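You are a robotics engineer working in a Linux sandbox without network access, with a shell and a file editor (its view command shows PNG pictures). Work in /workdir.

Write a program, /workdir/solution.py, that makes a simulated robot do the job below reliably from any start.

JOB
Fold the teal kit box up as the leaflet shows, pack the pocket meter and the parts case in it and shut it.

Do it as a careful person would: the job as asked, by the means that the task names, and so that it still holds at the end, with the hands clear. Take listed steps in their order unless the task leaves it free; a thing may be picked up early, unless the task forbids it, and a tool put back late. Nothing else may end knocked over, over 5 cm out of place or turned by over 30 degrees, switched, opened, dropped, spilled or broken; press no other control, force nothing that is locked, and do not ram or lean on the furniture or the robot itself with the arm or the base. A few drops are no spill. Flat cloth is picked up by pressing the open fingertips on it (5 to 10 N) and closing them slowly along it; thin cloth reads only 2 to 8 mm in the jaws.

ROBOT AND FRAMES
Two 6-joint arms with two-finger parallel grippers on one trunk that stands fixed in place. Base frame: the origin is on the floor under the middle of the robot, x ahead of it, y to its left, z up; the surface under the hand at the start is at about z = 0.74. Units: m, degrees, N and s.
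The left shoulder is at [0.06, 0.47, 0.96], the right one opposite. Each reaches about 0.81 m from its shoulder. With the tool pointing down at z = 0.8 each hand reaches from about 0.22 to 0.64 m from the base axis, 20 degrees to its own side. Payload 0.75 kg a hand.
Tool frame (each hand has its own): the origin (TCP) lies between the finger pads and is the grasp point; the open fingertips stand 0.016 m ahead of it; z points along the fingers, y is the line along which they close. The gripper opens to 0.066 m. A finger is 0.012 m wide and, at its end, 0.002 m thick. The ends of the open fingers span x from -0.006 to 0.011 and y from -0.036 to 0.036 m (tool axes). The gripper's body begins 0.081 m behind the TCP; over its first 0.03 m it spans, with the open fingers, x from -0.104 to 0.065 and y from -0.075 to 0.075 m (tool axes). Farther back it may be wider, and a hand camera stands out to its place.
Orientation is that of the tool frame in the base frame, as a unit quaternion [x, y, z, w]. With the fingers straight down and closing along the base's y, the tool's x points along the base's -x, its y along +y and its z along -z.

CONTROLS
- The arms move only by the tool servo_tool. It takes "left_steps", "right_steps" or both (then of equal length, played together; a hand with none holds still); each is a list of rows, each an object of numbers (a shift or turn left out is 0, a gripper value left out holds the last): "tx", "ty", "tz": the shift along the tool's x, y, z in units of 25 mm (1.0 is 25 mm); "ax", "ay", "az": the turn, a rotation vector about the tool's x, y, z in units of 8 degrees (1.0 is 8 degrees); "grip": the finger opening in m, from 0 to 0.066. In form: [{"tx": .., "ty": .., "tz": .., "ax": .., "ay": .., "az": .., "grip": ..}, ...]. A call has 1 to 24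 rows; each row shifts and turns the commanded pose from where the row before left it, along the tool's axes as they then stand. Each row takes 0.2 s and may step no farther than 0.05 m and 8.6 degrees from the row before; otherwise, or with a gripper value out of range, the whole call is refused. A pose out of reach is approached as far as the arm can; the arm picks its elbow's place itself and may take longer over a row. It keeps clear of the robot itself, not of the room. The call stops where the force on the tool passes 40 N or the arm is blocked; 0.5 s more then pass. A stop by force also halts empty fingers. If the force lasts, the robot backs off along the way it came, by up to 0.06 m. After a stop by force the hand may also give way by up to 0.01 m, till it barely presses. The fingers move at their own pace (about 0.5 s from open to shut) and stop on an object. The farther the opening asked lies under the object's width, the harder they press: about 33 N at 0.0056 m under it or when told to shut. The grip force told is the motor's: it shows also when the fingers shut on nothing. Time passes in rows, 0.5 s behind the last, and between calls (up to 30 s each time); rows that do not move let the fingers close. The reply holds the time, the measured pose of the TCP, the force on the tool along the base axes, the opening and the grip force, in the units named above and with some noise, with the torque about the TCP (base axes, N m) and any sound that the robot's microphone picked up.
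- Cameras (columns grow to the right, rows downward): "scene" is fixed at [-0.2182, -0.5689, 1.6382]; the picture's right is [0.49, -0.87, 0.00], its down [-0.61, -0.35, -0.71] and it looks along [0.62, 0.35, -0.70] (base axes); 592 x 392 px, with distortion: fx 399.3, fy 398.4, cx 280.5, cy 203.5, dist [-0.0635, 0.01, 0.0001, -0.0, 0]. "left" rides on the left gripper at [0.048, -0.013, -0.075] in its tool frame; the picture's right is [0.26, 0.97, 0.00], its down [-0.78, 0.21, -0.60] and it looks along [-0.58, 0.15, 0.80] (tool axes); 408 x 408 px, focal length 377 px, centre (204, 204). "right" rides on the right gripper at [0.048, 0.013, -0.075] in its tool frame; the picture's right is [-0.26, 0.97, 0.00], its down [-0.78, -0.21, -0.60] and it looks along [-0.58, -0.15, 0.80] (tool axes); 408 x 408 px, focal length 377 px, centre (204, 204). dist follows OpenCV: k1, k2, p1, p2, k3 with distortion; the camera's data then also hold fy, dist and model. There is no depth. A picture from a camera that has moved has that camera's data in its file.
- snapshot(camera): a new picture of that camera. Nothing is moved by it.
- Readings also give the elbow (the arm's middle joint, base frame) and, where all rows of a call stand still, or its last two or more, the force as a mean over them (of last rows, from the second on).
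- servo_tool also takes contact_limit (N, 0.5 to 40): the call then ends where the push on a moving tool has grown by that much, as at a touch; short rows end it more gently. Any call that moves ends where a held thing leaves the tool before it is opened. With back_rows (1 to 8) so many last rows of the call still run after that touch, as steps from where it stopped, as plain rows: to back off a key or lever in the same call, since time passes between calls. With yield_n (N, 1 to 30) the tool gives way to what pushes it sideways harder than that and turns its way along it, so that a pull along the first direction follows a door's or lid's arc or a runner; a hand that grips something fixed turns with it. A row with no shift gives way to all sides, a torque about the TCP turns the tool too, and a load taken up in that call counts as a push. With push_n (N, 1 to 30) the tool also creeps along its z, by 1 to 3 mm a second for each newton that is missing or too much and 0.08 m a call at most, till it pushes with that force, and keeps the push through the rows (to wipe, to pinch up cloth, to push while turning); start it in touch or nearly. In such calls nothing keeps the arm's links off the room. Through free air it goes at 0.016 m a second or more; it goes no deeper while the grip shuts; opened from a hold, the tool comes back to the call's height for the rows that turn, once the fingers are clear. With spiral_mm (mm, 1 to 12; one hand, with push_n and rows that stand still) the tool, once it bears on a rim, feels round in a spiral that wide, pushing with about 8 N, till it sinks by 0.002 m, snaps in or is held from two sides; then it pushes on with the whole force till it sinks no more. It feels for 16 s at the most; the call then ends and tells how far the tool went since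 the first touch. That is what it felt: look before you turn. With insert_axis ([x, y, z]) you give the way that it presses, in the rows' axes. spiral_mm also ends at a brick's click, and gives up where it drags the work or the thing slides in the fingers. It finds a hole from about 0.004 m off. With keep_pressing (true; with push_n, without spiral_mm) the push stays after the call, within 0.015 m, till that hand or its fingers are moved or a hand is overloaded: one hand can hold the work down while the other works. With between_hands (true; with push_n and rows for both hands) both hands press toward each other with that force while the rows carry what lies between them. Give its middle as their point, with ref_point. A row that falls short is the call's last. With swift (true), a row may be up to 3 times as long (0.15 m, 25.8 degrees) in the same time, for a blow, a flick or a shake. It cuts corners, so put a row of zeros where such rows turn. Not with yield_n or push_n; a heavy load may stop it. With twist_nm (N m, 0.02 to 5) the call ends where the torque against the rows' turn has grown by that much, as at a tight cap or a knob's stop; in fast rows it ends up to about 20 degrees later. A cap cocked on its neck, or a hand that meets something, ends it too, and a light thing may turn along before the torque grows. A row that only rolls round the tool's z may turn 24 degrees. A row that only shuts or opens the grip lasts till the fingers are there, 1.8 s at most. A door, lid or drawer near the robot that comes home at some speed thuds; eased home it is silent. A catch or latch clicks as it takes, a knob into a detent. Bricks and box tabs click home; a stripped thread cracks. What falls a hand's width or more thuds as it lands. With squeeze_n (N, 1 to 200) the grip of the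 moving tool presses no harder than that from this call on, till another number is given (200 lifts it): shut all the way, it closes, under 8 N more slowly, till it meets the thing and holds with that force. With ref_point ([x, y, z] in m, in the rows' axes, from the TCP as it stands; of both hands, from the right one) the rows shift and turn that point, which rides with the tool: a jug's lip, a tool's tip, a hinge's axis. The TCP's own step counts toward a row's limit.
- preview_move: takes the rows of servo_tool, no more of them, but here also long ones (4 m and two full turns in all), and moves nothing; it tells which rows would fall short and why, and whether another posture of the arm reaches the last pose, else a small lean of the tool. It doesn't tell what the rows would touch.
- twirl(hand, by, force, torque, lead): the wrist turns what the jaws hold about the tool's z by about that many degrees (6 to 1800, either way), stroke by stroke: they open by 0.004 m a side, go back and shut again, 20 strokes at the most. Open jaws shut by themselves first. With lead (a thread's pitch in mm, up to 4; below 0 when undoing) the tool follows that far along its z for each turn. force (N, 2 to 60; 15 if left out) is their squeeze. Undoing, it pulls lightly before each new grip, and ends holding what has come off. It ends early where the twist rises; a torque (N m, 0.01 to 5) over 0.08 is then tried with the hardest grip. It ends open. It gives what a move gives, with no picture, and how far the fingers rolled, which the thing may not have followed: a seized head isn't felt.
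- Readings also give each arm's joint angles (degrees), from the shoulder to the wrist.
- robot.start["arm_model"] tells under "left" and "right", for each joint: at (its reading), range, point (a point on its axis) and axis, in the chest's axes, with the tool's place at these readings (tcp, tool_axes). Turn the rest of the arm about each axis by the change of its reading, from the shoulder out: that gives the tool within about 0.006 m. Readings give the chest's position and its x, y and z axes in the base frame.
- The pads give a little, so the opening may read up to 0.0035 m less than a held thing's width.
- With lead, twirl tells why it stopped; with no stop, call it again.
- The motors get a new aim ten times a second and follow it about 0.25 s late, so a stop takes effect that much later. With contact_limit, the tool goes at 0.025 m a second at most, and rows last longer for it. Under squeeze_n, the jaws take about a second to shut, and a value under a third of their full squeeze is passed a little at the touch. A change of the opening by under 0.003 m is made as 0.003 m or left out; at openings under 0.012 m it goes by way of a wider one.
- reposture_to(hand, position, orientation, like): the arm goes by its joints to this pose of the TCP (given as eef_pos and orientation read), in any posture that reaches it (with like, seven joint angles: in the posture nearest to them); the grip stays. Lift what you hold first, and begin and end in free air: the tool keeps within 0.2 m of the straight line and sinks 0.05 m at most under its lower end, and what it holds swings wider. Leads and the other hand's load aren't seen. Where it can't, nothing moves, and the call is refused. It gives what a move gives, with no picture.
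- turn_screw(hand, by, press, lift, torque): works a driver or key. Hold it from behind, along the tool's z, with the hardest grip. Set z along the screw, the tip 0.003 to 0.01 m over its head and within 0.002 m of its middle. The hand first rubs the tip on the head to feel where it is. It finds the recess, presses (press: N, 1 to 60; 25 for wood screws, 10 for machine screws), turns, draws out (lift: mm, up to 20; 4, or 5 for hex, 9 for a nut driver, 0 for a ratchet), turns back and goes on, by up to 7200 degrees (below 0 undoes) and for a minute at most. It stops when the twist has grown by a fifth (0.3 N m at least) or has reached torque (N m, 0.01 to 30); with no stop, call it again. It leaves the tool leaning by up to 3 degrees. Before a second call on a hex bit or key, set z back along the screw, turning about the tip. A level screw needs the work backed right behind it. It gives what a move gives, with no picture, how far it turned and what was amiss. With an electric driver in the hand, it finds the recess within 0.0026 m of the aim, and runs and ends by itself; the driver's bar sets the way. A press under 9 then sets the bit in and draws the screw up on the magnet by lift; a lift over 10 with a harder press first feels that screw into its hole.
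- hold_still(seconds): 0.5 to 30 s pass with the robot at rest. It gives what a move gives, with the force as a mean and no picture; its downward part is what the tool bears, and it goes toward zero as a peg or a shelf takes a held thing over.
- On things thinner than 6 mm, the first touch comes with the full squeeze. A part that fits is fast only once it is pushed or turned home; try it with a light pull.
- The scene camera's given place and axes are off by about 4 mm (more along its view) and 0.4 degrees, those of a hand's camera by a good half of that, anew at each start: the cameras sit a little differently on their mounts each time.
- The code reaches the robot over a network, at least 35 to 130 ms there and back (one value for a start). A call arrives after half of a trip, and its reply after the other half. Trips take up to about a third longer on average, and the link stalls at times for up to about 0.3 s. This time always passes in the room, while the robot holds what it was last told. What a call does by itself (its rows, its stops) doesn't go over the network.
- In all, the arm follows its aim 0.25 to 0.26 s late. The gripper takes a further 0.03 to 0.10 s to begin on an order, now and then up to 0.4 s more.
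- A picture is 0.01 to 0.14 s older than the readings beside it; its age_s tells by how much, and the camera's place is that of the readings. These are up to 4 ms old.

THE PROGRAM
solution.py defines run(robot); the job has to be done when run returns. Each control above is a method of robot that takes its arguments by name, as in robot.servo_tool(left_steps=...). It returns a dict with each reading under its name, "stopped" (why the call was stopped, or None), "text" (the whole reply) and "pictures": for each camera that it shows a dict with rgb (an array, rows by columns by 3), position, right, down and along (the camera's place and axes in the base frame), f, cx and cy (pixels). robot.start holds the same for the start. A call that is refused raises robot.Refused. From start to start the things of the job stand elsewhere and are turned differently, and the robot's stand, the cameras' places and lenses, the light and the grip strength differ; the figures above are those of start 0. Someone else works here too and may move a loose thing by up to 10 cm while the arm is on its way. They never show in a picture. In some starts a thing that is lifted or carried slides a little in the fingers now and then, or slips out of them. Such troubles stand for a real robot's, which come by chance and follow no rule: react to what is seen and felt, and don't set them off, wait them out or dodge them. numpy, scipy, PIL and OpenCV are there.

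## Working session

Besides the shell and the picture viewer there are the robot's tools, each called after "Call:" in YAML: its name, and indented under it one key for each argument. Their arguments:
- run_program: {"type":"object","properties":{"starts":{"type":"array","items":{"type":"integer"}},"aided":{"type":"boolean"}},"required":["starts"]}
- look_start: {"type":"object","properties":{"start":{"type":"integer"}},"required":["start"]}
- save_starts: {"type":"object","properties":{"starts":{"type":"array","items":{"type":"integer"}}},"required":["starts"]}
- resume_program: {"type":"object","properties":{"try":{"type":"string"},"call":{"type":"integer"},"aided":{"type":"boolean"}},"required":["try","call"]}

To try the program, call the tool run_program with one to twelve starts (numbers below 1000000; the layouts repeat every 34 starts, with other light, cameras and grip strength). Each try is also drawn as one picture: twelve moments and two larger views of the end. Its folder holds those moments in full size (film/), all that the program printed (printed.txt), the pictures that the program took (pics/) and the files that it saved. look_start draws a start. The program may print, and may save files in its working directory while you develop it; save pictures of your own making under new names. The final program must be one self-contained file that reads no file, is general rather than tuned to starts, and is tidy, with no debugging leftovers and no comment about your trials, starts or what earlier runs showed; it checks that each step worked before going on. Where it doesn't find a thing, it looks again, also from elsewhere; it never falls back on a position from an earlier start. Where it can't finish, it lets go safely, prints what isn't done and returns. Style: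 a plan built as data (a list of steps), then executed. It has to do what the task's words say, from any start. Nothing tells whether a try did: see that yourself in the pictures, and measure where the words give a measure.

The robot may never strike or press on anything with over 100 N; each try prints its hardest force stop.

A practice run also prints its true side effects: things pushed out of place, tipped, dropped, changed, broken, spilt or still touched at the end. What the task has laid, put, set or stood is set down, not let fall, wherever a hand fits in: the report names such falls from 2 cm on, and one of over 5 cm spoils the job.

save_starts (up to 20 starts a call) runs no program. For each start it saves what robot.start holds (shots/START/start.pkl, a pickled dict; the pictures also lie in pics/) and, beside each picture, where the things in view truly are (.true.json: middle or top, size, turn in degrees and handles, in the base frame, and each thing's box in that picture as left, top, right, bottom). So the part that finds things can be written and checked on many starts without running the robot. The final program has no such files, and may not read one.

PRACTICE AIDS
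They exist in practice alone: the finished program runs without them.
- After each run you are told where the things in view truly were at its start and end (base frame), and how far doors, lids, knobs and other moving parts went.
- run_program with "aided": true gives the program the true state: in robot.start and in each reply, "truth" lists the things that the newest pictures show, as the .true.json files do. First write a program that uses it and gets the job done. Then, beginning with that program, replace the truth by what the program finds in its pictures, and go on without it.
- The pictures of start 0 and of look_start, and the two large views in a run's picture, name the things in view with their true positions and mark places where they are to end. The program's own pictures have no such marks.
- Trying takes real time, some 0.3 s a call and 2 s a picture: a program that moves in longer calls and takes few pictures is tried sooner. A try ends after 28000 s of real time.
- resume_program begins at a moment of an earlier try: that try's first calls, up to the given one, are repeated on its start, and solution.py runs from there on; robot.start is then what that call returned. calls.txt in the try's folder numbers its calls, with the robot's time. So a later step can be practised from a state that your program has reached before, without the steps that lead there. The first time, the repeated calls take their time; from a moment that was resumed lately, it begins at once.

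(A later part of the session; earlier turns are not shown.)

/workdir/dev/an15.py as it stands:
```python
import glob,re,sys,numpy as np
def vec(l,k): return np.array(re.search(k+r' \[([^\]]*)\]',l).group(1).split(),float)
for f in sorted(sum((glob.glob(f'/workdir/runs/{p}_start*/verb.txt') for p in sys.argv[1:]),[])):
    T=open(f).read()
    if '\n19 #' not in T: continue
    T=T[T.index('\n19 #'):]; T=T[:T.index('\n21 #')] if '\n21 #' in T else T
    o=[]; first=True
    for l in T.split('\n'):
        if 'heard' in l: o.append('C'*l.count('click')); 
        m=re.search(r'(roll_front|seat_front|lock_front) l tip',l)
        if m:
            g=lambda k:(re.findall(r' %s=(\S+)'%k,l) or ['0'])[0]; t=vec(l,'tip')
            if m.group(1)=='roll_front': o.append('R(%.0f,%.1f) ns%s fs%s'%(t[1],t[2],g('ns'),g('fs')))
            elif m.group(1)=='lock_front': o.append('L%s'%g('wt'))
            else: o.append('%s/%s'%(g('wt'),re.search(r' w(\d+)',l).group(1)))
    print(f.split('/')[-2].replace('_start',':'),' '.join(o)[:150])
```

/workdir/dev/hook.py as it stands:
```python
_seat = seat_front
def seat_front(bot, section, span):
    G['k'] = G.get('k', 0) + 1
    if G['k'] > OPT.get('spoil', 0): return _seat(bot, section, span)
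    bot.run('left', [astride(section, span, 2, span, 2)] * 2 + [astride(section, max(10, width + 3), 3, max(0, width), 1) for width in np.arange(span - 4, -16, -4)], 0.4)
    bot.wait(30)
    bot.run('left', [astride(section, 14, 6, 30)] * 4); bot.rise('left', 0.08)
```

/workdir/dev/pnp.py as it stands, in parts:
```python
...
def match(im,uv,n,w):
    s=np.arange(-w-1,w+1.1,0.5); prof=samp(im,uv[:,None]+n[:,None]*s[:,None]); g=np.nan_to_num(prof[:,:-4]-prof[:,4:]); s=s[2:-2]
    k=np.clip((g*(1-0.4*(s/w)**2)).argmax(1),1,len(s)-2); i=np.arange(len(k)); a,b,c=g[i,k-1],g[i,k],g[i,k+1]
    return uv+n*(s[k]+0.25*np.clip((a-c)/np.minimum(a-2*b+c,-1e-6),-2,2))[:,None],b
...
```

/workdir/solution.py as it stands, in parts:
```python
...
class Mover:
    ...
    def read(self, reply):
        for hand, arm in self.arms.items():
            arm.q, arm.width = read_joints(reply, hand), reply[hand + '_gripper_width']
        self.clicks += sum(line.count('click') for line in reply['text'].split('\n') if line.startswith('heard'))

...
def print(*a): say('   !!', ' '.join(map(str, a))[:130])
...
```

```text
truly, parts that move: teal kit box right front ear turns from 90 (shut) to 0 (open) degrees: -0 at the start, -26.6 to 152.5 on the way, 89.6 at the end; teal kit box wall top turns from 90 (shut) to 0 (open) degrees: -0 at the start, -0.9 to 98.1 on the way, 87 at the end; teal kit box front wall turns from 90 (shut) to 0 (open) degrees: -0 at the start, -2.9 to 90.6 on the way, 89.4 at the end; teal kit box inner wall turns from 90 (shut) to 0 (open) degrees: -0 at the start, -1.4 to 108.4 on the way, 92.2 at the end; teal kit box right side turns from 90 (shut) to 0 (open) degrees: 0 at the start, 0 to 145.7 on the way, 89.5 at the end; teal kit box lid turns from 90 (shut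) to 0 (open) degrees: -0 at the start, -9 to 91.9 on the way, 91.9 at the end; teal kit box left lid wing turns from 90 (shut) to 0 (open) degrees: 0 at the start, -0.1 to 144.7 on the way, 87.9 at the end; teal kit box back wall turns from 90 (shut) to 0 (open) degrees: -0 at the start, -2.2 to 90.5 on the way, 90.4 at the end

start 1100: the program ran to its end; ended at 1157 s after 405 calls; force stops 0; side effects: none; picture: runs/091_start1100/film.png
truly, at the start (base frame, m): teal kit box middle [0.454, 0.021, 0.741], turned -170.0 degrees; pocket meter middle [0.393, 0.313, 0.748], turned 97.0 degrees; teal kit box inside top [0.454, 0.019, 0.743], turned -170.0 degrees; parts case middle [0.502, -0.398, 0.748], turned -163.0 degrees; teal kit box right front ear middle [0.325, 0.112, 0.741], turned to -0.0 degrees (shut 90.0, open 0.0); teal kit box wall top middle [0.429, 0.158, 0.741], turned to -0.0 degrees (shut 90.0, open 0.0); teal kit box inner wall middle [0.424, 0.185, 0.741], turned to 0.0 degrees (shut 90.0, open 0.0); teal kit box front wall middle [0.434, 0.131, 0.741], turned to -0.0 degrees (shut 90.0, open 0.0); teal kit box right side middle [0.345, 0.001, 0.741], turned to 0.0 degrees (shut 90.0, open 0.0); teal kit box right back ear middle [0.365, -0.108, 0.741], turned to 0.0 degrees (shut 90.0, open 0.0); teal kit box right lid wing middle [0.394, -0.214, 0.741], turned to 0.0 degrees (shut 90.0, open 0.0); teal kit box back wall middle [0.474, -0.088, 0.741], turned to -0.0 degrees (shut 90.0, open 0.0); teal kit box lid middle [0.493, -0.193, 0.741], turned to 0.0 degrees (shut 90.0, open 0.0); teal kit box left front ear middle [0.543, 0.151, 0.741], turned to -0.0 degrees (shut 90.0, open 0.0); teal kit box left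 side middle [0.563, 0.041, 0.741], turned to 0.0 degrees (shut 90.0, open 0.0); teal kit box lid flap middle [0.511, -0.293, 0.741], turned to 0.0 degrees (shut 90.0, open 0.0)
truly, at the end (base frame, m): teal kit box middle [0.37, 0.037, 0.741], turned 179.0 degrees; pocket meter middle [0.368, 0.068, 0.751], turned -91.0 degrees; teal kit box inside top [0.37, 0.035, 0.743], turned 179.0 degrees; parts case middle [0.366, -0.001, 0.751], turned 88.0 degrees; orange pulley middle [0.401, 0.475, 0.762], turned 180.0 degrees; pulley rest middle [0.4, 0.475, 0.745], turned -90.0 degrees; teal kit box wall top middle [0.372, 0.121, 0.791], turned to 87.9 degrees (shut 90.0, open 0.0); teal kit box front wall middle [0.372, 0.124, 0.766], turned to 89.4 degrees (shut 90.0, open 0.0); teal kit box inner wall middle [0.372, 0.117, 0.767], turned to 91.2 degrees (shut 90.0, open 0.0); blue thumb nut middle [0.35, 0.56, 0.747], turned -90.0 degrees; white bearing cap middle [0.439, 0.567, 0.762], turned -90.0 degrees; teal kit box back wall middle [0.368, -0.049, 0.766], turned to 90.3 degrees (shut 90.0, open 0.0); teal kit box right back ear middle [0.309, -0.045, 0.766], turned to 89.9 degrees (shut 90.0, open 0.0); white bearing post middle [0.511, 0.567, 0.773], turned -90.0 degrees; teal kit box lid middle [0.37, 0.032, 0.787], turned to 92.0 degrees (shut 90.0, open 0.0); teal kit box left back ear middle [0.427, -0.048, 0.766], turned to 89.8 degrees (shut 90.0, open 0.0)
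truly, parts that move: teal kit box right front ear turns from 90 (shut) to 0 (open) degrees: -0 at the start, -25.2 to 153 on the way, 89.6 at the end; teal kit box wall top turns from 90 (shut) to 0 (open) degrees: -0 at the start, -0.2 to 97.2 on the way, 87.9 at the end; teal kit box inner wall turns from 90 (shut) to 0 (open) degrees: 0 at the start, 0 to 109.8 on the way, 91.2 at the end; teal kit box front wall turns from 90 (shut) to 0 (open) degrees: -0 at the start, -0.6 to 90.6 on the way, 89.4 at the end; teal kit box right side turns from 90 (shut) to 0 (open) degrees: 0 at the start, 0 to 145.2 on the way, 89.5 at the end; teal kit box right back ear turns from 90 (shut) to 0 (open) degrees: 0 at the start, -25.2 to 150.9 on the way, 89.9 at the end; teal kit box right lid wing turns from 90 (shut) to 0 (open) degrees: 0 at the start, 0 to 148.3 on the way, 88.5 at the end; teal kit box back wall turns from 90 (shut) to 0 (open) degrees: -0 at the start, -1.2 to 90.5 on the way, 90.3 at the end

start 1102: the program ran to its end; ended at 1180 s after 425 calls; force stops 0; side effects: none; picture: runs/091_start1102/film.png
truly, at the start (base frame, m): teal kit box middle [0.425, -0.041, 0.741], turned 156.0 degrees; pocket meter middle [0.352, 0.311, 0.748], turned -23.0 degrees; teal kit box inside top [0.424, -0.043, 0.743], turned 156.0 degrees; parts case middle [0.332, -0.399, 0.75], turned -150.0 degrees; teal kit box back wall middle [0.379, -0.143, 0.741], turned to 0.0 degrees (shut 90.0, open 0.0); teal kit box lid middle [0.336, -0.24, 0.742], turned to 0.0 degrees (shut 90.0, open 0.0); teal kit box left back ear middle [0.481, -0.188, 0.741], turned to 0.0 degrees (shut 90.0, open 0.0); teal kit box left lid wing middle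 [0.427, -0.284, 0.742], turned to 0.0 degrees (shut 90.0, open 0.0); teal kit box right lid wing middle [0.242, -0.201, 0.742], turned to 0.0 degrees (shut 90.0, open 0.0); teal kit box right back ear middle [0.278, -0.097, 0.741], turned to 0.0 degrees (shut 90.0, open 0.0); teal kit box lid flap middle [0.295, -0.332, 0.741], turned to -0.0 degrees (shut 90.0, open 0.0); teal kit box left side middle [0.526, -0.087, 0.741], turned to 0.0 degrees (shut 90.0, open 0.0); teal kit box right side middle [0.323, 0.004, 0.741], turned to -0.0 degrees (shut 90.0, open 0.0); teal kit box right front ear middle [0.369, 0.107, 0.741], turned to -0.0 degrees (shut 90.0, open 0.0); teal kit box front wall middle [0.47, 0.06, 0.741], turned to -0.0 degrees (shut 90.0, open 0.0); teal kit box wall top middle [0.482, 0.086, 0.741], turned to 0.0 degrees (shut 90.0, open 0.0)
truly, at the end (base frame, m): teal kit box middle [0.366, 0.04, 0.741], turned -179.0 degrees; pocket meter middle [0.363, 0.072, 0.751], turned 91.0 degrees; teal kit box inside top [0.366, 0.039, 0.743], turned -179.0 degrees; parts case middle [0.369, 0.0, 0.751], turned -88.0 degrees; orange pulley middle [0.351, 0.475, 0.762], turned 180.0 degrees; pulley rest middle [0.35, 0.475, 0.745], turned -90.0 degrees; teal kit box wall top middle [0.364, 0.124, 0.791], turned to 89.0 degrees (shut 90.0, open 0.0); teal kit box front wall middle [0.364, 0.127, 0.766], turned to 89.4 degrees (shut 90.0, open 0.0); blue thumb nut middle [0.3, 0.56, 0.747], turned -90.0 degrees; white bearing cap middle [0.389, 0.567, 0.762], turned -90.0 degrees; white bearing post middle [0.461, 0.567, 0.773], turned -90.0 degrees; teal kit box back wall middle [0.368, -0.048, 0.766], turned to 87.3 degrees (shut 90.0, open 0.0);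 teal kit box right back ear middle [0.308, -0.045, 0.766], turned to 89.4 degrees (shut 90.0, open 0.0); green brush holder middle [0.384, 0.623, 0.777], turned -90.0 degrees; motor parts holder middle [0.425, 0.595, 0.75], turned -90.0 degrees; teal kit box lid middle [0.366, 0.033, 0.792], turned to 91.5 degrees (shut 90.0, open 0.0)
truly, parts that move: teal kit box back wall turns from 90 (shut) to 0 (open) degrees: 0 at the start, -3.4 to 90.5 on the way, 87.3 at the end; teal kit box lid turns from 90 (shut) to 0 (open) degrees: 0 at the start, -8.9 to 92 on the way, 91.5 at the end; teal kit box left back ear turns from 90 (shut) to 0 (open) degrees: 0 at the start, -26.3 to 149.4 on the way, 89.4 at the end; teal kit box left lid wing turns from 90 (shut) to 0 (open) degrees: 0 at the start, -0.2 to 147.8 on the way, 88.2 at the end; teal kit box right lid wing turns from 90 (shut) to 0 (open) degrees: 0 at the start, 0 to 147.9 on the way, 88.3 at the end; teal kit box right back ear turns from 90 (shut) to 0 (open) degrees: 0 at the start, -24.9 to 153.1 on the way, 89.4 at the end; teal kit box lid flap turns from 90 (shut) to 0 (open) degrees: -0 at the start, -16.8 to 137.6 on the way, 88 at the end; teal kit box left side turns from 90 (shut) to 0 (open) degrees: 0 at the start, 0 to 145.6 on the way, 89.5 at the end

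start 1104: the program ran to its end; ended at 1177 s after 406 calls; force stops 0; side effects: none; picture: runs/091_start1104/film.png
truly, at the start (base frame, m): teal kit box middle [0.446, 0.045, 0.741], turned -175.0 degrees; pocket meter middle [0.487, 0.415, 0.748], turned -166.0 degrees; teal kit box inside top [0.446, 0.043, 0.743], turned -175.0 degrees; parts case middle [0.311, -0.307, 0.748], turned -79.0 degrees; teal kit box right lid wing middle [0.366, -0.184, 0.741], turned to 0.0 degrees (shut 90.0, open 0.0); teal kit box wall top middle [0.433, 0.184, 0.741], turned to -0.0 degrees (shut 90.0, open 0.0); teal kit box right front ear middle [0.325, 0.147, 0.741], turned to -0.0 degrees (shut 90.0, open 0.0); teal kit box front wall middle [0.436, 0.156, 0.741], turned to -0.0 degrees (shut 90.0, open 0.0); teal kit box right back ear middle [0.346, -0.076, 0.741], turned to 0.0 degrees (shut 90.0, open 0.0); teal kit box inner wall middle [0.431, 0.211, 0.741], turned to 0.0 degrees (shut 90.0, open 0.0); teal kit box lid middle [0.467, -0.171, 0.741], turned to 0.0 degrees (shut 90.0, open 0.0); teal kit box back wall middle [0.457, -0.066, 0.741], turned to -0.0 degrees (shut 90.0, open 0.0); teal kit box right side middle [0.336, 0.035, 0.741], turned to 0.0 degrees (shut 90.0, open 0.0); teal kit box lid flap middle [0.476, -0.272, 0.741], turned to 0.0 degrees (shut 90.0, open 0.0); teal kit box left front ear middle [0.546, 0.167, 0.741], turned to -0.0 degrees (shut 90.0, open 0.0); teal kit box left lid wing middle [0.568, -0.165, 0.741], turned to 0.0 degrees (shut 90.0, open 0.0)
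truly, at the end (base frame, m): teal kit box middle [0.371, 0.046, 0.741], turned 179.0 degrees; pocket meter middle [0.37, 0.077, 0.751], turned -91.0 degrees; teal kit box inside top [0.371, 0.044, 0.743], turned 179.0 degrees; parts case middle [0.37, 0.008, 0.751], turned 90.0 degrees; teal kit box wall top middle [0.373, 0.129, 0.791], turned to 88.0 degrees (shut 90.0, open 0.0); teal kit box front wall middle [0.373, 0.133, 0.766], turned to 89.4 degrees (shut 90.0, open 0.0); orange pulley middle [0.401, 0.575, 0.762], turned 180.0 degrees; pulley rest middle [0.4, 0.575, 0.745], turned -90.0 degrees; teal kit box lid middle [0.371, 0.038, 0.794], turned to 90.2 degrees (shut 90.0, open 0.0); teal kit box right lid wing middle [0.289, 0.044, 0.775], turned to 88.7 degrees (shut 90.0, open 0.0); teal kit box right side middle [0.285, 0.047, 0.766], turned to 89.3 degrees (shut 90.0, open 0.0); teal kit box back wall middle [0.37, -0.042, 0.766], turned to 87.2 degrees (shut 90.0, open 0.0); teal kit box right back ear middle [0.311, -0.037, 0.766], turned to 89.4 degrees (shut 90.0, open 0.0); teal kit box left back ear middle [0.429, -0.039, 0.766], turned to 89.4 degrees (shut 90.0, open 0.0); teal kit box left side middle [0.458, 0.044, 0.766], turned to 89.3 degrees (shut 90.0, open 0.0); blue thumb nut middle [0.35, 0.66, 0.747], turned -90.0 degrees
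truly, parts that move: teal kit box right lid wing turns from 90 (shut) to 0 (open) degrees: 0 at the start, 0 to 148.8 on the way, 88.7 at the end; teal kit box wall top turns from 90 (shut) to 0 (open) degrees: -0 at the start, -0.2 to 98.2 on the way, 88 at the end; teal kit box right front ear turns from 90 (shut) to 0 (open) degrees: -0 at the start, -25.3 to 152.8 on the way, 89.6 at the end; teal kit box front wall turns from 90 (shut) to 0 (open) degrees: -0 at the start, -0.5 to 90.6 on the way, 89.4 at the end; teal kit box right back ear turns from 90 (shut) to 0 (open) degrees: 0 at the start, -25.3 to 152 on the way, 89.4 at the end; teal kit box inner wall turns from 90 (shut) to 0 (open) degrees: 0 at the start, -1.5 to 109.7 on the way, 91.2 at the end; teal kit box lid turns from 90 (shut) to 0 (open) degrees: 0 at the start, -6.8 to 91.1 on the way, 90.2 at the end; teal kit box back wall turns from 90 (shut) to 0 (open) degrees: -0 at the start, -1.2 to 90.5 on the way, 87.2 at the end

start 1105: the program ran to its end; ended at 1117 s after 394 calls; force stops 0; side effects: none; picture: runs/091_start1105/film.png
truly, at the start (base frame, m): teal kit box middle [0.337, 0.001, 0.742], turned 156.0 degrees; pocket meter middle [0.505, 0.225, 0.748], turned 29.0 degrees; teal kit box inside top [0.337, -0.001, 0.743], turned 156.0 degrees; parts case middle [0.565, -0.462, 0.748], turned 98.0 degrees; teal kit box front wall middle [0.382, 0.103, 0.742], turned to 0.0 degrees (shut 90.0, open 0.0); teal kit box wall top middle [0.393, 0.129, 0.742], turned to 0.0 degrees (shut 90.0, open 0.0); teal kit box left lid wing middle [0.342, -0.241, 0.741], turned to 0.0 degrees (shut 90.0, open 0.0); teal kit box inner wall middle [0.404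, 0.154, 0.742], turned to 0.0 degrees (shut 90.0, open 0.0); teal kit box right front ear middle [0.281, 0.148, 0.742], turned to 0.0 degrees (shut 90.0, open 0.0); teal kit box right side middle [0.236, 0.045, 0.742], turned to -0.0 degrees (shut 90.0, open 0.0); teal kit box left back ear middle [0.395, -0.145, 0.742], turned to -0.0 degrees (shut 90.0, open 0.0); teal kit box left front ear middle [0.484, 0.06, 0.742], turned to 0.0 degrees (shut 90.0, open 0.0); teal kit box left side middle [0.439, -0.043, 0.742], turned to -0.0 degrees (shut 90.0, open 0.0); teal kit box lid middle [0.251, -0.198, 0.741], turned to 0.1 degrees (shut 90.0, open 0.0); teal kit box back wall middle [0.293, -0.101, 0.742], turned to -0.1 degrees (shut 90.0, open 0.0); teal kit box lid flap middle [0.21, -0.291, 0.741], turned to -0.0 degrees (shut 90.0, open 0.0)
truly, at the end (base frame, m): teal kit box middle [0.374, 0.042, 0.741], turned 179.0 degrees; pocket meter middle [0.374, 0.073, 0.751], turned -91.0 degrees; teal kit box inside top [0.374, 0.04, 0.743], turned 179.0 degrees; parts case middle [0.373, 0.001, 0.751], turned 90.0 degrees; orange pulley middle [0.351, 0.425, 0.762], turned 180.0 degrees; pulley rest middle [0.35, 0.425, 0.745], turned -90.0 degrees; teal kit box wall top middle [0.376, 0.125, 0.791], turned to 88.9 degrees (shut 90.0, open 0.0); white bearing cap middle [0.389, 0.517, 0.762], turned -90.0 degrees; blue thumb nut middle [0.3, 0.51, 0.747], turned -90.0 degrees; teal kit box front wall middle [0.376, 0.129, 0.766], turned to 89.4 degrees (shut 90.0, open 0.0); white bearing post middle [0.461, 0.517, 0.773], turned -90.0 degrees; green brush holder middle [0.384, 0.573, 0.777], turned -90.0 degrees; motor parts holder middle [0.425, 0.545,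 0.75], turned -90.0 degrees; blue pole shoe middle [0.457, 0.573, 0.804], turned -90.0 degrees; field coil middle [0.295, 0.585, 0.753], turned -90.0 degrees; teal kit box lid middle [0.374, 0.035, 0.792], turned to 91.6 degrees (shut 90.0, open 0.0)
truly, parts that move: teal kit box front wall turns from 90 (shut) to 0 (open) degrees: 0 at the start, -1.6 to 90.6 on the way, 89.4 at the end; teal kit box wall top turns from 90 (shut) to 0 (open) degrees: 0 at the start, -0.4 to 98.1 on the way, 88.9 at the end; teal kit box left lid wing turns from 90 (shut) to 0 (open) degrees: 0 at the start, -0.1 to 149.4 on the way, 88.9 at the end; teal kit box inner wall turns from 90 (shut) to 0 (open) degrees: 0 at the start, -0.1 to 109.3 on the way, 90.3 at the end; teal kit box right front ear turns from 90 (shut) to 0 (open) degrees: 0 at the start, -27.9 to 153.6 on the way, 89.6 at the end; teal kit box right side turns from 90 (shut) to 0 (open) degrees: -0 at the start, -0 to 146.5 on the way, 89.5 at the end; teal kit box left back ear turns from 90 (shut) to 0 (open) degrees: -0 at the start, -12.5 to 148.6 on the way, 89.4 at the end; teal kit box left front ear turns from 90 (shut) to 0 (open) degrees: 0 at the start, -27.6 to 151.1 on the way, 89.6 at the end

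start 1106: the program ran to its end; ended at 1273 s after 455 calls; force stops 0; side effects: none; picture: runs/091_start1106/film.png
truly, at the start (base frame, m): teal kit box middle [0.413, 0.149, 0.741], turned 156.0 degrees; pocket meter middle [0.513, 0.402, 0.748], turned 39.0 degrees; teal kit box inside top [0.412, 0.147, 0.743], turned 156.0 degrees; parts case middle [0.524, -0.239, 0.748], turned -85.0 degrees; teal kit box lid middle [0.324, -0.05, 0.741], turned to 0.0 degrees (shut 90.0, open 0.0); teal kit box left lid wing middle [0.415, -0.094, 0.741], turned to 0.0 degrees (shut 90.0, open 0.0); teal kit box back wall middle [0.367, 0.047, 0.741], turned to -0.0 degrees (shut 90.0, open 0.0); teal kit box lid flap middle [0.282, -0.142, 0.741], turned to 0.0 degrees (shut 90.0, open 0.0); teal kit box right lid wing middle [0.23, -0.011, 0.741], turned to 0.0 degrees (shut 90.0, open 0.0); teal kit box left back ear middle [0.469, 0.002, 0.741], turned to 0.0 degrees (shut 90.0, open 0.0); teal kit box inner wall middle [0.481, 0.301, 0.741], turned to -0.0 degrees (shut 90.0, open 0.0); teal kit box wall top middle [0.47, 0.276, 0.741], turned to -0.0 degrees (shut 90.0, open 0.0); teal kit box front wall middle [0.459, 0.25, 0.741], turned to -0.0 degrees (shut 90.0, open 0.0); teal kit box right back ear middle [0.266, 0.093, 0.741], turned to 0.0 degrees (shut 90.0, open 0.0); teal kit box right side middle [0.312, 0.194, 0.741], turned to 0.0 degrees (shut 90.0, open 0.0); teal kit box left side middle [0.514, 0.103, 0.741], turned to 0.0 degrees (shut 90.0, open 0.0)
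truly, at the end (base frame, m): teal kit box middle [0.372, 0.035, 0.741], turned -179.0 degrees; pocket meter middle [0.374, 0.066, 0.751], turned 92.0 degrees; teal kit box inside top [0.372, 0.034, 0.743], turned -179.0 degrees; parts case middle [0.37, -0.006, 0.751], turned 92.0 degrees; teal kit box wall top middle [0.37, 0.119, 0.791], turned to 89.9 degrees (shut 90.0, open 0.0); teal kit box front wall middle [0.37, 0.122, 0.766], turned to 89.4 degrees (shut 90.0, open 0.0); teal kit box inner wall middle [0.37, 0.115, 0.766], turned to 89.2 degrees (shut 90.0, open 0.0); orange pulley middle [0.401, 0.575, 0.762], turned 180.0 degrees; pulley rest middle [0.4, 0.575, 0.745], turned -90.0 degrees; teal kit box right back ear middle [0.315, -0.049, 0.766], turned to 89.8 degrees (shut 90.0, open 0.0); teal kit box back wall middle [0.374, -0.051, 0.766], turned to 90.3 degrees (shut 90.0, open 0.0); teal kit box lid middle [0.372, 0.031, 0.787], turned to 91.9 degrees (shut 90.0, open 0.0); teal kit box right side middle [0.285, 0.033, 0.766], turned to 89.4 degrees (shut 90.0, open 0.0); teal kit box right lid wing middle [0.29, 0.031, 0.768], turned to 89.3 degrees (shut 90.0, open 0.0); teal kit box left back ear middle [0.433, -0.047, 0.766], turned to 89.8 degrees (shut 90.0, open 0.0); teal kit box left side middle [0.459, 0.037, 0.766], turned to 89.6 degrees (shut 90.0, open 0.0)
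truly, parts that move: teal kit box lid turns from 90 (shut) to 0 (open) degrees: 0 at the start, -13.7 to 91.9 on the way, 91.9 at the end; teal kit box left lid wing turns from 90 (shut) to 0 (open) degrees: 0 at the start, 0 to 144.4 on the way, 87.9 at the end; teal kit box back wall turns from 90 (shut) to 0 (open) degrees: -0 at the start, -1.2 to 90.5 on the way, 90.3 at the end; teal kit box lid flap turns from 90 (shut) to 0 (open) degrees: 0 at the start, -15.5 to 137.5 on the way, 88.3 at the end; teal kit box right lid wing turns from 90 (shut) to 0 (open) degrees: 0 at the start, 0 to 149.7 on the way, 89.3 at the end; teal kit box left back ear turns from 90 (shut) to 0 (open) degrees: 0 at the start, -26.8 to 150 on the way, 89.8 at the end; teal kit box inner wall turns from 90 (shut) to 0 (open) degrees: -0 at the start, -1.6 to 109.2 on the way, 89.2 at the end; teal kit box wall top turns from 90 (shut) to 0 (open) degrees: -0 at the start, -0.6 to 98.1 on the way, 89.9 at the end

start 1108: the program ran to its end; ended at 1180 s after 433 calls; force stops 0; side effects: none; picture: runs/091_start1108/film.png
truly, at the start (base frame, m): teal kit box middle [0.395, -0.09, 0.741], turned 173.0 degrees; pocket meter middle [0.334, 0.309, 0.748], turned 40.0 degrees; teal kit box inside top [0.395, -0.091, 0.743], turned 173.0 degrees; parts case middle [0.321, -0.454, 0.75], turned -107.0 degrees; teal kit box right front ear middle [0.3, 0.036, 0.742], turned to 0.0 degrees (shut 90.0, open 0.0); teal kit box lid middle [0.368, -0.305, 0.742], turned to 0.0 degrees (shut 90.0, open 0.0); teal kit box inner wall middle [0.417, 0.076, 0.741], turned to 0.0 degrees (shut 90.0, open 0.0); teal kit box wall top middle [0.413, 0.048, 0.741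], turned to 0.0 degrees (shut 90.0, open 0.0); teal kit box lid flap middle [0.355, -0.406, 0.741], turned to -0.0 degrees (shut 90.0, open 0.0); teal kit box left lid wing middle [0.468, -0.321, 0.742], turned to -0.0 degrees (shut 90.0, open 0.0); teal kit box front wall middle [0.41, 0.021, 0.741], turned to 0.0 degrees (shut 90.0, open 0.0); teal kit box right lid wing middle [0.267, -0.296, 0.742], turned to 0.0 degrees (shut 90.0, open 0.0); teal kit box back wall middle [0.381, -0.2, 0.741], turned to -0.0 degrees (shut 90.0, open 0.0); teal kit box left back ear middle [0.492, -0.213, 0.741], turned to 0.0 degrees (shut 90.0, open 0.0); teal kit box right side middle [0.285, -0.076, 0.741], turned to 0.0 degrees (shut 90.0, open 0.0); teal kit box left front ear middle [0.52, 0.008, 0.741], turned to -0.0 degrees (shut 90.0, open 0.0)
truly, at the end (base frame, m): teal kit box middle [0.375, 0.034, 0.741], turned 177.0 degrees; pocket meter middle [0.377, 0.064, 0.751], turned 87.0 degrees; teal kit box inside top [0.375, 0.032, 0.743], turned 177.0 degrees; parts case middle [0.371, -0.003, 0.751], turned -93.0 degrees; orange pulley middle [0.351, 0.475, 0.762], turned 180.0 degrees; pulley rest middle [0.35, 0.475, 0.745], turned -90.0 degrees; teal kit box wall top middle [0.379, 0.117, 0.791], turned to 88.4 degrees (shut 90.0, open 0.0); teal kit box front wall middle [0.379, 0.12, 0.766], turned to 89.4 degrees (shut 90.0, open 0.0); teal kit box inner wall middle [0.379, 0.113, 0.767], turned to 90.8 degrees (shut 90.0, open 0.0); white bearing cap middle [0.389, 0.567, 0.762], turned -90.0 degrees; blue thumb nut middle [0.3, 0.56, 0.747], turned -90.0 degrees; white bearing post middle [0.461, 0.567, 0.773], turned -90.0 degrees; teal kit box back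 wall middle [0.37, -0.053, 0.766], turned to 89.3 degrees (shut 90.0, open 0.0); teal kit box right back ear middle [0.311, -0.046, 0.766], turned to 89.5 degrees (shut 90.0, open 0.0); green brush holder middle [0.384, 0.623, 0.777], turned -90.0 degrees; teal kit box lid middle [0.375, 0.028, 0.787], turned to 93.0 degrees (shut 90.0, open 0.0)
truly, parts that move: teal kit box right front ear turns from 90 (shut) to 0 (open) degrees: 0 at the start, -24.1 to 152.6 on the way, 89.6 at the end; teal kit box lid turns from 90 (shut) to 0 (open) degrees: 0 at the start, -0.2 to 93 on the way, 93 at the end; teal kit box inner wall turns from 90 (shut) to 0 (open) degrees: 0 at the start, -1 to 109.2 on the way, 90.8 at the end; teal kit box wall top turns from 90 (shut) to 0 (open) degrees: 0 at the start, -1 to 98.1 on the way, 88.4 at the end; teal kit box lid flap turns from 90 (shut) to 0 (open) degrees: -0 at the start, -17.2 to 136.2 on the way, 80.8 at the end; teal kit box left lid wing turns from 90 (shut) to 0 (open) degrees: -0 at the start, -0 to 145.6 on the way, 87.9 at the end; teal kit box front wall turns from 90 (shut) to 0 (open) degrees: 0 at the start, -0.9 to 90.6 on the way, 89.4 at the end; teal kit box right lid wing turns from 90 (shut) to 0 (open) degrees: 0 at the start, 0 to 148.2 on the way, 88.1 at the end
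```

```bash
cd /workdir; ./s 091; python3 dev/an15.py 091
```

```text
== 091_start1088
  acts 23:2
  [19] >> #250 heard: click, click
  [30] !! The box is folded, packed and shut.
  [30] end #396 1142s real 1743s cpu 80s
== 091_start1090
  acts 11:2 23:2
  [19] >> #265 stopped in row 24 (left hand): the held thing left the tool; the commanded pose is now the measured one
  [19] >> #270 heard: click, click
  [30] !! The box is folded, packed and shut.
  [30] end #417 1180s real 1823s cpu 80s
== 091_start1092
  acts 
  [19] >> #249 stopped in row 4 (left hand): the held thing left the tool; the commanded pose is now the measured one
  [19] >> #259 heard: click, click
  [30] !! The box is folded, packed and shut.
  [30] end #398 1156s real 1762s cpu 84s
== 091_start1094
  acts 23:2
  [19] >> #268 heard: click, click
  [30] !! The box is folded, packed and shut.
  [30] end #412 1158s real 1774s cpu 84s
== 091_start1096
  acts 7:2 11:2 18:3 23:2
  [7] !! put the parts case out of the way: the parts case is no longer where it was seen
  [19] >> #297 stopped in row 24 (left hand): the held thing left the tool; the commanded pose is now the measured one
  [19] >> #302 heard: click, click
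  [30] !! The box is folded, packed and shut.
  [30] end #449 1251s real 1900s cpu 88s
== 091_start1098
  acts 18:2 26:2
  [19] >> #266 heard: click, click
  [26] >> #318 right hand out of reach, approached as far as the arm can: row 20 (row 20: the arm would meet the robot's body; short by 0.007 
  [26] >> #320 right hand out of reach, approached as far as the arm can: row 3 (row 3: the arm would meet the robot's body; short by 0.011 m 
  [26] >> #321 right hand out of reach, approached as far as the arm can: row 1 (row 1: the arm would meet the robot's body; short by 0.024 m 
  [26] >> #322 right hand out of reach, approached as far as the arm can: row 1 (row 1: the arm would meet the robot's body; short by 0.024 m 
  [26] >> #324 right hand out of reach, approached as far as the arm can: row 1 (row 1: the arm would meet the robot's body; short by 0.004 m 
  [26] >> #325 right hand out of reach, approached as far as the arm can: row 1 (row 1: the arm would meet the robot's body; short by 0.005 m 
  [26] >> #329 right hand out of reach, approached as far as the arm can: row 18 (row 18: the arm would meet the robot's body; short by 0.014 
  [30] !! The box is folded, packed and shut.
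  [30] end #415 1226s real 1873s cpu 86s
== 091_start1100
  acts 18:2 23:2
  [19] >> #252 stopped in row 24 (left hand): the held thing left the tool; the commanded pose is now the measured one
  [19] >> #257 heard: click, click
  [30] !! The box is folded, packed and shut.
  [30] end #405 1156s real 1792s cpu 83s
== 091_start1102
  acts 18:2 23:2
  [19] >> #273 stopped in row 24 (left hand): the held thing left the tool; the commanded pose is now the measured one
  [19] >> #278 heard: click, click
  [30] !! The box is folded, packed and shut.
  [30] end #425 1180s real 1822s cpu 85s
== 091_start1104
  acts 18:2 23:2
  [19] >> #261 heard: click, click
  [30] !! The box is folded, packed and shut.
  [30] end #406 1177s real 1811s cpu 84s
== 091_start1105
  acts 
  [0] >> #37 right hand out of reach, approached as far as the arm can: row 19 (row 19: the arm would meet the robot's body; short by 0.005 m
  [0] >> #38 right hand out of reach, approached as far as the arm can: row 1 (row 1: the arm would meet the robot's body; short by 0.007 m a
  [19] >> #256 heard: click, click
  [30] !! The box is folded, packed and shut.
  [30] end #394 1117s real 1726s cpu 84s
== 091_start1106
  acts 18:8 23:2 26:2
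  [19] >> #303 heard: click, click
  [30] !! The box is folded, packed and shut.
  [30] end #455 1273s real 1992s cpu 94s
== 091_start1108
  acts 18:4 23:2
  [19] >> #282 stopped in row 5 (left hand): the held thing left the tool; the commanded pose is now the measured one
  [19] >> #287 heard: click, click
  [30] !! The box is folded, packed and shut.
  [30] end #433 1180s real 1826s cpu 83s
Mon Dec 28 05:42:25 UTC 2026
091:1088 R(72,6.7) ns90 fs90 71/8 79/9 79/20 CC 82/9 82/18 82/29 L89
091:1090 R(72,3.2) ns90 fs90 71/8 74/9 78/19 CC 82/9 82/19 82/30 L90
091:1092 R(72,8.0) ns90 fs90 71/13 70/13 70/23 70/11 70/21 70/8 70/8 70/20 CC 80/8 80/18 80/29 L89
091:1094 R(72,8.3) ns91 fs90 71/8 77/9 78/20 CC 81/9 81/19 81/29 L90
091:1096 R(72,2.9) ns90 fs90 71/8 73/9 76/20 CC 81/9 81/19 81/30 L91
091:1098 R(72,9.8) ns90 fs90 72/14 72/14 74/24 78/15 80/26 72/8 72/8 70/19 CC 80/8 80/18 80/30 L87
091:1100 R(70,2.3) ns90 fs90 70/8 71/9 78/19 CC 81/8 81/18 80/30 L89
091:1102 R(72,8.6) ns90 fs90 72/8 73/8 76/20 CC 80/8 80/18 80/30 L89
091:1104 R(73,8.1) ns90 fs90 71/13 71/13 69/24 75/14 76/24 70/8 71/8 74/20 CC 81/8 80/18 80/29 L88
091:1105 R(72,6.3) ns90 fs90 71/8 79/9 79/20 CC 83/9 83/19 83/30 L89
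091:1106 R(74,4.3) ns90 fs90 71/8 76/9 78/20 CC 81/8 81/18 81/29 L90
091:1108 R(74,2.8) ns90 fs90 71/8 71/8 70/20 CC 80/8 80/18 80/29 L89
```

```bash
cd /workdir; cp -r src /tmp/src_091; ./mk clean; python3 -m pyflakes solution.py 2>&1 | head; awk 'length>135' solution.py | wc -l; grep -n "#" solution.py | grep -v "^\S*:# ---" | sed -E 's/^([0-9]+):.*# /\1 /' | cut -c1-150; python3 - <<'P'
import ast,re
s=open('/workdir/solution.py').read(); t=ast.parse(s)
names=[n.name for n in ast.walk(t) if isinstance(n,(ast.FunctionDef,ast.ClassDef))]+[x.id for n in t.body if isinstance(n,ast.Assign) for tt in n.targets for x in ast.walk(tt) if isinstance(x,ast.Name)]
print('unused:',[n for n in set(names) if len(re.findall(r'\b'+n+r'\b',s))<2])
print(re.findall(r'open\(|pickle|truth|os\.',s))
P
head -30 solution.py
```

```text
1827 solution.py
python3.13: No module named pyflakes
4
96 Box frame: origin under the middle of the base, Y toward the front wall, X away from the robot.
269 middle of the fingers' ends in the tool frame
349 A hand's error: 6 joint offsets, a shift of the whole arm, and the shift and turn of its camera's mount.
353 what the error model leaves open in one posture
355 Outlines (x, z in mm) of the finger beside the camera and of the one opposite.
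407 the black finger sinks in the picture as it shuts
424 narrower dark strips are cut edges and their shadows
511 the share of the card's edges in view that were found
709 The joints are soft: each command leads its joint by the sag, the friction and the wanted force.
711 degrees per kg m
712 N m per degree
713 degrees
715 degrees per row in free air
721 One row of a path: the fingers' ends, the tool's axes, the opening, a force and where in the tool it acts.
769 the pose that the next row starts from
770 whether that is known, or only estimated
771 command without the lead for friction
772 further lead that was learnt for rising and falling joints
773 how it holds the card, and how hard it bears down
774 spheres in the tool frame that cover what is carried
828 heard and made since the front was rolled
1023 A hand camera's view: the point of the box frame, the heading and slant of the line of sight, its length,
1024 and whether the edge that matters may stand out against the dark beyond the bench.
1039 name: x, y and yaw
1041 the looks taken since anything was last touched
1176 a hand that pins the card down
1177 on the flat blank
1179 heights of the panels
1181 with its slimmer side toward the left hand
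1245 the fingers slip a little
1350 the pinch draws both in
1446 an inner wall that gapes has caught on the finger, higher up
1505 a lid that has been bent would bend on too early, and its wings would run into the back ears
1522 the fingers would jam on the mat
1555 where the hands work low down
1599 back where it lay, before the fingers open
1667 A step: what to look at, how far its goal is missed (up to 1 is good), the action and how often to try it,
1668 where the blank has to lie for that and which hand holds it down.
1672 Y in the box
1781 again, if they have been pushed out
unused: ['__getitem__']
[]
"""Fold the teal kit box, pack the pocket meter and the parts case in it and shut it.

The hand cameras are calibrated on the flat blank.  A hinged model of the card is fitted to their
pictures before and after every step, and each step of PLAN is repeated until its goal is seen.
Lengths are in metres in the base frame and in millimetres in the box frame; angles are in degrees.
"""
import re
from collections import namedtuple
from itertools import product

import cv2
import numpy as np
from scipy.ndimage import map_coordinates
from scipy.spatial import cKDTree
from scipy.spatial.transform import Rotation

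TABLE = 0.74
UP = np.array([0.0, 0.0, 1.0])
HANDS = ('left', 'right')
OTHER = {'left': 'right', 'right': 'left'}
SIDE = {'left': 1, 'right': -1}


class Trouble(Exception):
    """A step cannot go on as planned."""


# ---------------------------------------------------------------- geometry

def unit(v):
```

```bash
cd /workdir; awk '/^26 #/,/^27 #/' runs/091_start1098/verb.txt | sed -E 's/ fw=.* bw=/ bw=/; s/ (fs|ffe|fbe|ns|nfe|nbe)=[-0-9?\/]*//g' | cut -c1-190; awk '/^18 #/,/^19 #/' runs/091_start1106/verb.txt | grep -E "prise l|look" | sed -E 's/ q \[[^]]*\]//; s/ (fs|ffe|fbe|ns|nfe|nbe)=[-0-9?\/]*//g' | cut -c1-150
```

```text
26 #317 941s fold in the near wing
   act #317
   >> #318 right hand out of reach, approached as far as the arm can: row 20 (row 20: the arm would meet the robot's body; short by 0.007 m and 2.0 degrees)
#318 949s approach/fly r tip [-116.4 -247.9 135.2] err [11.0 27.0 25.1] F [6 1 2] w49.8 q [33 6 165 134 60 -79] | [ 0.367  0.039 -1.   ] bw=32 fl=-3
   >> #320 right hand out of reach, approached as far as the arm can: row 3 (row 3: the arm would meet the robot's body; short by 0.011 m and 3.0 degrees)
#320 951s approach/move r tip [-114.1 -242.2 113.6] err [-2.1 -4.0 24.5] F [-3 -6 11] w49.8 q [38 12 164 143 60 -88] | [ 0.367  0.039 -1.   ] bw=32 fl=-3
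   >> #321 right hand out of reach, approached as far as the arm can: row 1 (row 1: the arm would meet the robot's body; short by 0.024 m and 6.0 degrees)
#321 952s fold_wing/bend r tip [-112.8 -240.7 113.2] err [-0.8 -2.5 24.1] F [-6 -10 8] w1.8 q [39 12 164 144 60 -89] | [ 0.367  0.039 -1.   ] bw=36 fl=-3 nwg=7
   >> #322 right hand out of reach, approached as far as the arm can: row 1 (row 1: the arm would meet the robot's body; short by 0.024 m and 7.0 degrees)
#322 953s fold_wing/bend r tip [-112.7 -240.6 113.2] err [-59.1 -6.9 16.1] F [-5 -10 9] w1.8 q [39 12 163 144 60 -89] | [ 0.367  0.039 -1.   ] bw=36 fl=-3 nwg=7
   >> #324 right hand out of reach, approached as far as the arm can: row 1 (row 1: the arm would meet the robot's body; short by 0.004 m and 8.0 degrees)
   >> #325 right hand out of reach, approached as far as the arm can: row 1 (row 1: the arm would meet the robot's body; short by 0.005 m and 8.0 degrees)
#325 971s fold_wing/bend r tip [-112.1 -239.4 113.2] err [-36.9 20.4 -42.8] F [-2 -6 7] w1.8 q [39 12 163 144 60 -89] | [ 0.368  0.04  -2.   ] bw=36 fl=-3 nwg=7
#327 976s view/fly r tip [-7.0 -275.1 258.2] err [1.5 1.4 4.1] F [-1 0 -10] w65.6 q [15 9 103 43 86 30] | [0.369 0.039 0.   ] bw=29 fl=-2
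   look #328 0.93 pose [365 37] 0.1 err [-3.6 -2.4] 0.1 bw=29 fwg=87?
   act #328
   >> #329 right hand out of reach, approached as far as the arm can: row 18 (row 18: the arm would meet the robot's body; short by 0.014 m and 3.0 degrees)
#329 983s approach/fly r tip [-124.0 -266.4 114.7] err [3.4 9.9 7.1] F [6 1 7] w49.6 q [28 10 166 132 60 -92] | [0.369 0.039 0.   ] bw=29 fl=-2
#331 985s approach/move r tip [-112.8 -237.6 88.1] err [-0.8 1.9 1.3] F [-5 -7 8] w49.6 q [38 18 161 145 61 -96] | [0.369 0.039 0.   ] fw=89 wt=87 iw=92 fl=-2
#332 987s fold_wing/bend r tip [-111.8 -237.9 87.5] err [0.1 1.6 0.8] F [2 1 -0] w1.8 q [38 19 161 145 61 -96] | [0.369 0.039 0.   ] fw=89 wt=87 iw=92 fl=-2
#333 992s fold_wing/bend r tip [-55.3 -235.9 93.0] err [-1.6 -0.5 -1.2] F [-14 -8 7] w4.0 q [20 25 123 63 63 119] | [0.369 0.039 0.   ] fw=89 wt=87 iw=92 lid=-8 fl=-18 nwg=149
#335 1012s fold_wing/bend r tip [-75.7 -261.4 153.9] err [-0.5 0.7 0.9] F [-1 2 -11] w29.8 q [24 -2 136 54 46 80] | [0.369 0.04  0.   ] bw=31 fl=-6 nwg=89
#336 1013s view/fly r tip [0.2 -272.7 253.2] err [-1.5 0.2 -2.3] F [0 1 -9] w66.0 q [14 -6 126 60 56 68] | [0.369 0.04  0.   ] bw=31 lid=-4 fl=-6
   look #337 0.98 pose [365 38] -0.2 err [-3.7 -1.9] -0.2 bw=30 lid=-3 fl=-8/-6 fwg=87? nwg=90?
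27 #337 1013s fold in the flap
   look #223 0.98 pose [369 41] 1.1 err [1.3 1.4] 0.1
   look #230 0.95 pose [370 40] 1.2 err [1.5 0.2] 0.2
#233 683s prise_front/prise l tip [-3.0 172.7 4.6] err [-3.0 1.3 3.7] F [-12 8 22] w50.7 | [0.368 0.039 1.   ]
#234 685s prise_front/prise l tip [-1.1 161.4 4.7] err [-1.1 -1.0 0.6] F [5 6 9] w52.4 | [0.368 0.038 1.   ]
#235 689s prise_front/prise l tip [-4.0 124.6 77.7] err [-2.9 -7.8 3.0] F [-1 1 -9] w50.1 | [0.368 0.038 1.   ]
#236 690s prise_front/prise l tip [0.5 174.1 77.8] err [0.5 -0.3 1.4] F [11 -8 -4] w50.1 | [0.368 0.038 1.   ]
   look #238 0.98 pose [369 39] 1.0 err [1.1 0.8] -0.0
#241 699s prise_front/prise l tip [-1.4 171.5 4.7] err [-1.4 0.1 3.8] F [-6 5 22] w50.8 | [0.368 0.038 1.   ]
#242 701s prise_front/prise l tip [-0.7 162.7 4.8] err [-0.7 0.3 0.6] F [1 7 0] w52.0 | [0.368 0.038 1.   ]
#243 705s prise_front/prise l tip [-2.4 127.5 76.9] err [-1.7 -6.2 2.1] F [-0 2 -9] w50.1 | [0.368 0.038 1.   ]
#244 706s prise_front/prise l tip [2.0 174.3 77.6] err [2.0 -0.1 1.2] F [11 -7 -5] w50.1 | [0.368 0.038 1.   ]
   look #246 0.99 pose [369 39] 0.9 err [1.0 0.7] -0.1
#249 716s prise_front/prise l tip [-2.0 174.6 4.5] err [-2.0 3.2 3.6] F [-13 12 26] w51.2 | [0.368 0.038 1.   ]
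#250 718s prise_front/prise l tip [0.7 162.6 4.9] err [0.7 0.2 0.9] F [2 6 3] w51.7 | [0.367 0.038 1.   ]
#251 721s prise_front/prise l tip [1.3 125.6 77.3] err [0.6 -8.0 2.4] F [0 2 -9] w50.1 | [0.368 0.037 1.   ]
#252 722s prise_front/prise l tip [-1.6 172.3 78.0] err [-1.6 -2.1 1.5] F [11 -9 -4] w50.1 | [0.368 0.037 1.   ]
   look #254 0.97 pose [370 38] 0.5 err [1.5 0.7] -0.5
#257 732s prise_front/prise l tip [-2.2 173.4 4.5] err [-2.2 2.0 3.6] F [-9 9 21] w51.3 | [0.368 0.037 1.   ]
#258 734s prise_front/prise l tip [-0.3 162.9 4.7] err [-0.3 0.5 0.7] F [2 7 -0] w51.9 | [0.368 0.037 1.   ]
#259 738s prise_front/prise l tip [-1.0 126.5 79.3] err [-0.6 -7.4 4.6] F [-1 1 -8] w50.1 | [0.368 0.037 1.   ]
#260 739s prise_front/prise l tip [-0.7 171.9 80.5] err [-0.7 -2.6 4.1] F [12 -10 -4] w50.1 | [0.368 0.037 1.   ]
   look #262 0.97 pose [370 37] 0.4 err [1.8 0.4] -0.6
#265 748s prise_front/prise l tip [1.4 171.9 4.5] err [1.4 0.5 3.6] F [-2 4 19] w50.4 | [0.368 0.037 1.   ]
#266 750s prise_front/prise l tip [-0.0 162.9 4.8] err [-0.0 0.5 0.8] F [-9 14 1] w52.0 | [0.368 0.037 1.   ]
#267 754s prise_front/prise l tip [-2.6 126.8 74.8] err [-2.6 -7.0 -0.0] F [-1 2 -8] w50.1 | [0.368 0.037 1.   ]
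#268 755s prise_front/prise l tip [-0.3 171.2 76.2] err [-0.3 -3.2 -0.2] F [12 -8 -4] w50.1 | [0.368 0.037 1.   ]
   look #270 0.99 pose [370 38] 0.4 err [1.9 0.6] -0.6
#273 764s prise_front/prise l tip [0.5 171.9 4.5] err [0.5 0.5 3.6] F [1 1 21] w50.7 | [0.368 0.037 1.   ]
#274 766s prise_front/prise l tip [0.1 162.7 4.6] err [0.1 0.3 0.6] F [2 9 4] w51.9 | [0.368 0.037 1.   ]
#275 770s prise_front/prise l tip [-2.4 126.7 75.2] err [-2.5 -7.0 0.6] F [0 1 -8] w50.1 | [0.368 0.037 1.   ]
#276 771s prise_front/prise l tip [-1.2 172.7 76.6] err [-1.2 -1.7 0.2] F [11 -8 -4] w50.1 | [0.368 0.037 1.   ]
   look #278 0.98 pose [370 38] 0.4 err [1.8 0.7] -0.6
#281 780s prise_front/prise l tip [-5.1 174.3 4.1] err [-5.1 2.8 3.1] F [-14 10 25] w50.8 | [0.368 0.037 1.   ]
#282 782s prise_front/prise l tip [0.1 162.4 4.7] err [0.1 0.0 1.1] F [-2 9 4] w52.3 | [0.368 0.037 1.   ]
#283 786s prise_front/prise l tip [0.9 123.4 79.9] err [0.8 -10.0 5.2] F [-0 2 -8] w50.1 | [0.369 0.037 1.   ] wt=2 iw=-2
#284 787s prise_front/prise l tip [-0.4 174.9 77.6] err [-0.4 0.5 1.1] F [10 -9 -4] w50.1 | [0.369 0.037 1.   ] wt=2 iw=-2
   look #286 0.96 pose [370 38] 0.2 err [1.3 0.6] -0.8
#289 797s prise_front/prise l tip [-2.6 172.5 4.4] err [-2.6 1.0 3.5] F [-9 9 23] w51.0 | [0.369 0.037 1.   ] wt=2 iw=-2
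#290 799s prise_front/prise l tip [-0.7 161.9 4.7] err [-0.7 -0.5 0.8] F [-5 12 6] w52.6 | [0.369 0.037 1.   ] wt=2 iw=-2
#291 803s prise_front/prise l tip [-0.9 126.3 76.0] err [-0.1 -6.6 1.3] F [-1 4 -8] w50.4 | [0.369 0.037 0.   ] fw=27 wt=30 iw=12
#292 804s prise_front/prise l tip [0.3 172.3 77.7] err [0.3 -2.1 1.3] F [11 -9 -4] w50.1 | [0.369 0.037 0.   ] fw=6 wt=10
   look #294 0.98 pose [370 37] 0.1 err [1.4 0.3] 0.1 fw=7 wt=7/10
```

```bash
cd /workdir; python3 - <<'P'
import glob,re,collections
C=collections.defaultdict(list)
for p in ('082','083','084','085','091'):
  for f in sorted(glob.glob(f'/workdir/runs/{p}_start*/out.txt')):
    cur=None;n=collections.Counter()
    for l in open(f):
        m=re.match(r'\d+ #\d+ \d+s (.*)',l)
        if m: cur=m.group(1)
        elif l.startswith('   act'): n[cur]+=1
    for k,v in n.items(): C[k].append(v)
for k,v in C.items():
    if max(v)>1: print('%-42s'%k,dict(sorted(collections.Counter(v).items())))
P
```

```text
put the pocket meter out of the way        {1: 47, 2: 1}
put the parts case out of the way          {1: 42, 2: 6}
slide the blank within reach               {3: 53, 4: 7}
prise up the near side                     {1: 53, 2: 4, 3: 2, 4: 1}
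raise the near side                        {1: 56, 2: 4}
prise up the far side                      {1: 45, 2: 14, 3: 1}
prise up the front                         {1: 36, 2: 18, 3: 3, 4: 1, 5: 1, 8: 1}
roll the front over the ears               {1: 59, 2: 1}
lock the front                             {1: 59, 6: 1}
prise up the lid                           {1: 22, 2: 35, 3: 2}
raise the lid                              {1: 58, 4: 1}
fold in the near wing                      {1: 55, 2: 3}
pack the pocket meter                      {1: 57, 2: 1}
pack the parts case                        {1: 56, 2: 2}
shut the lid                               {1: 56, 5: 2}
```

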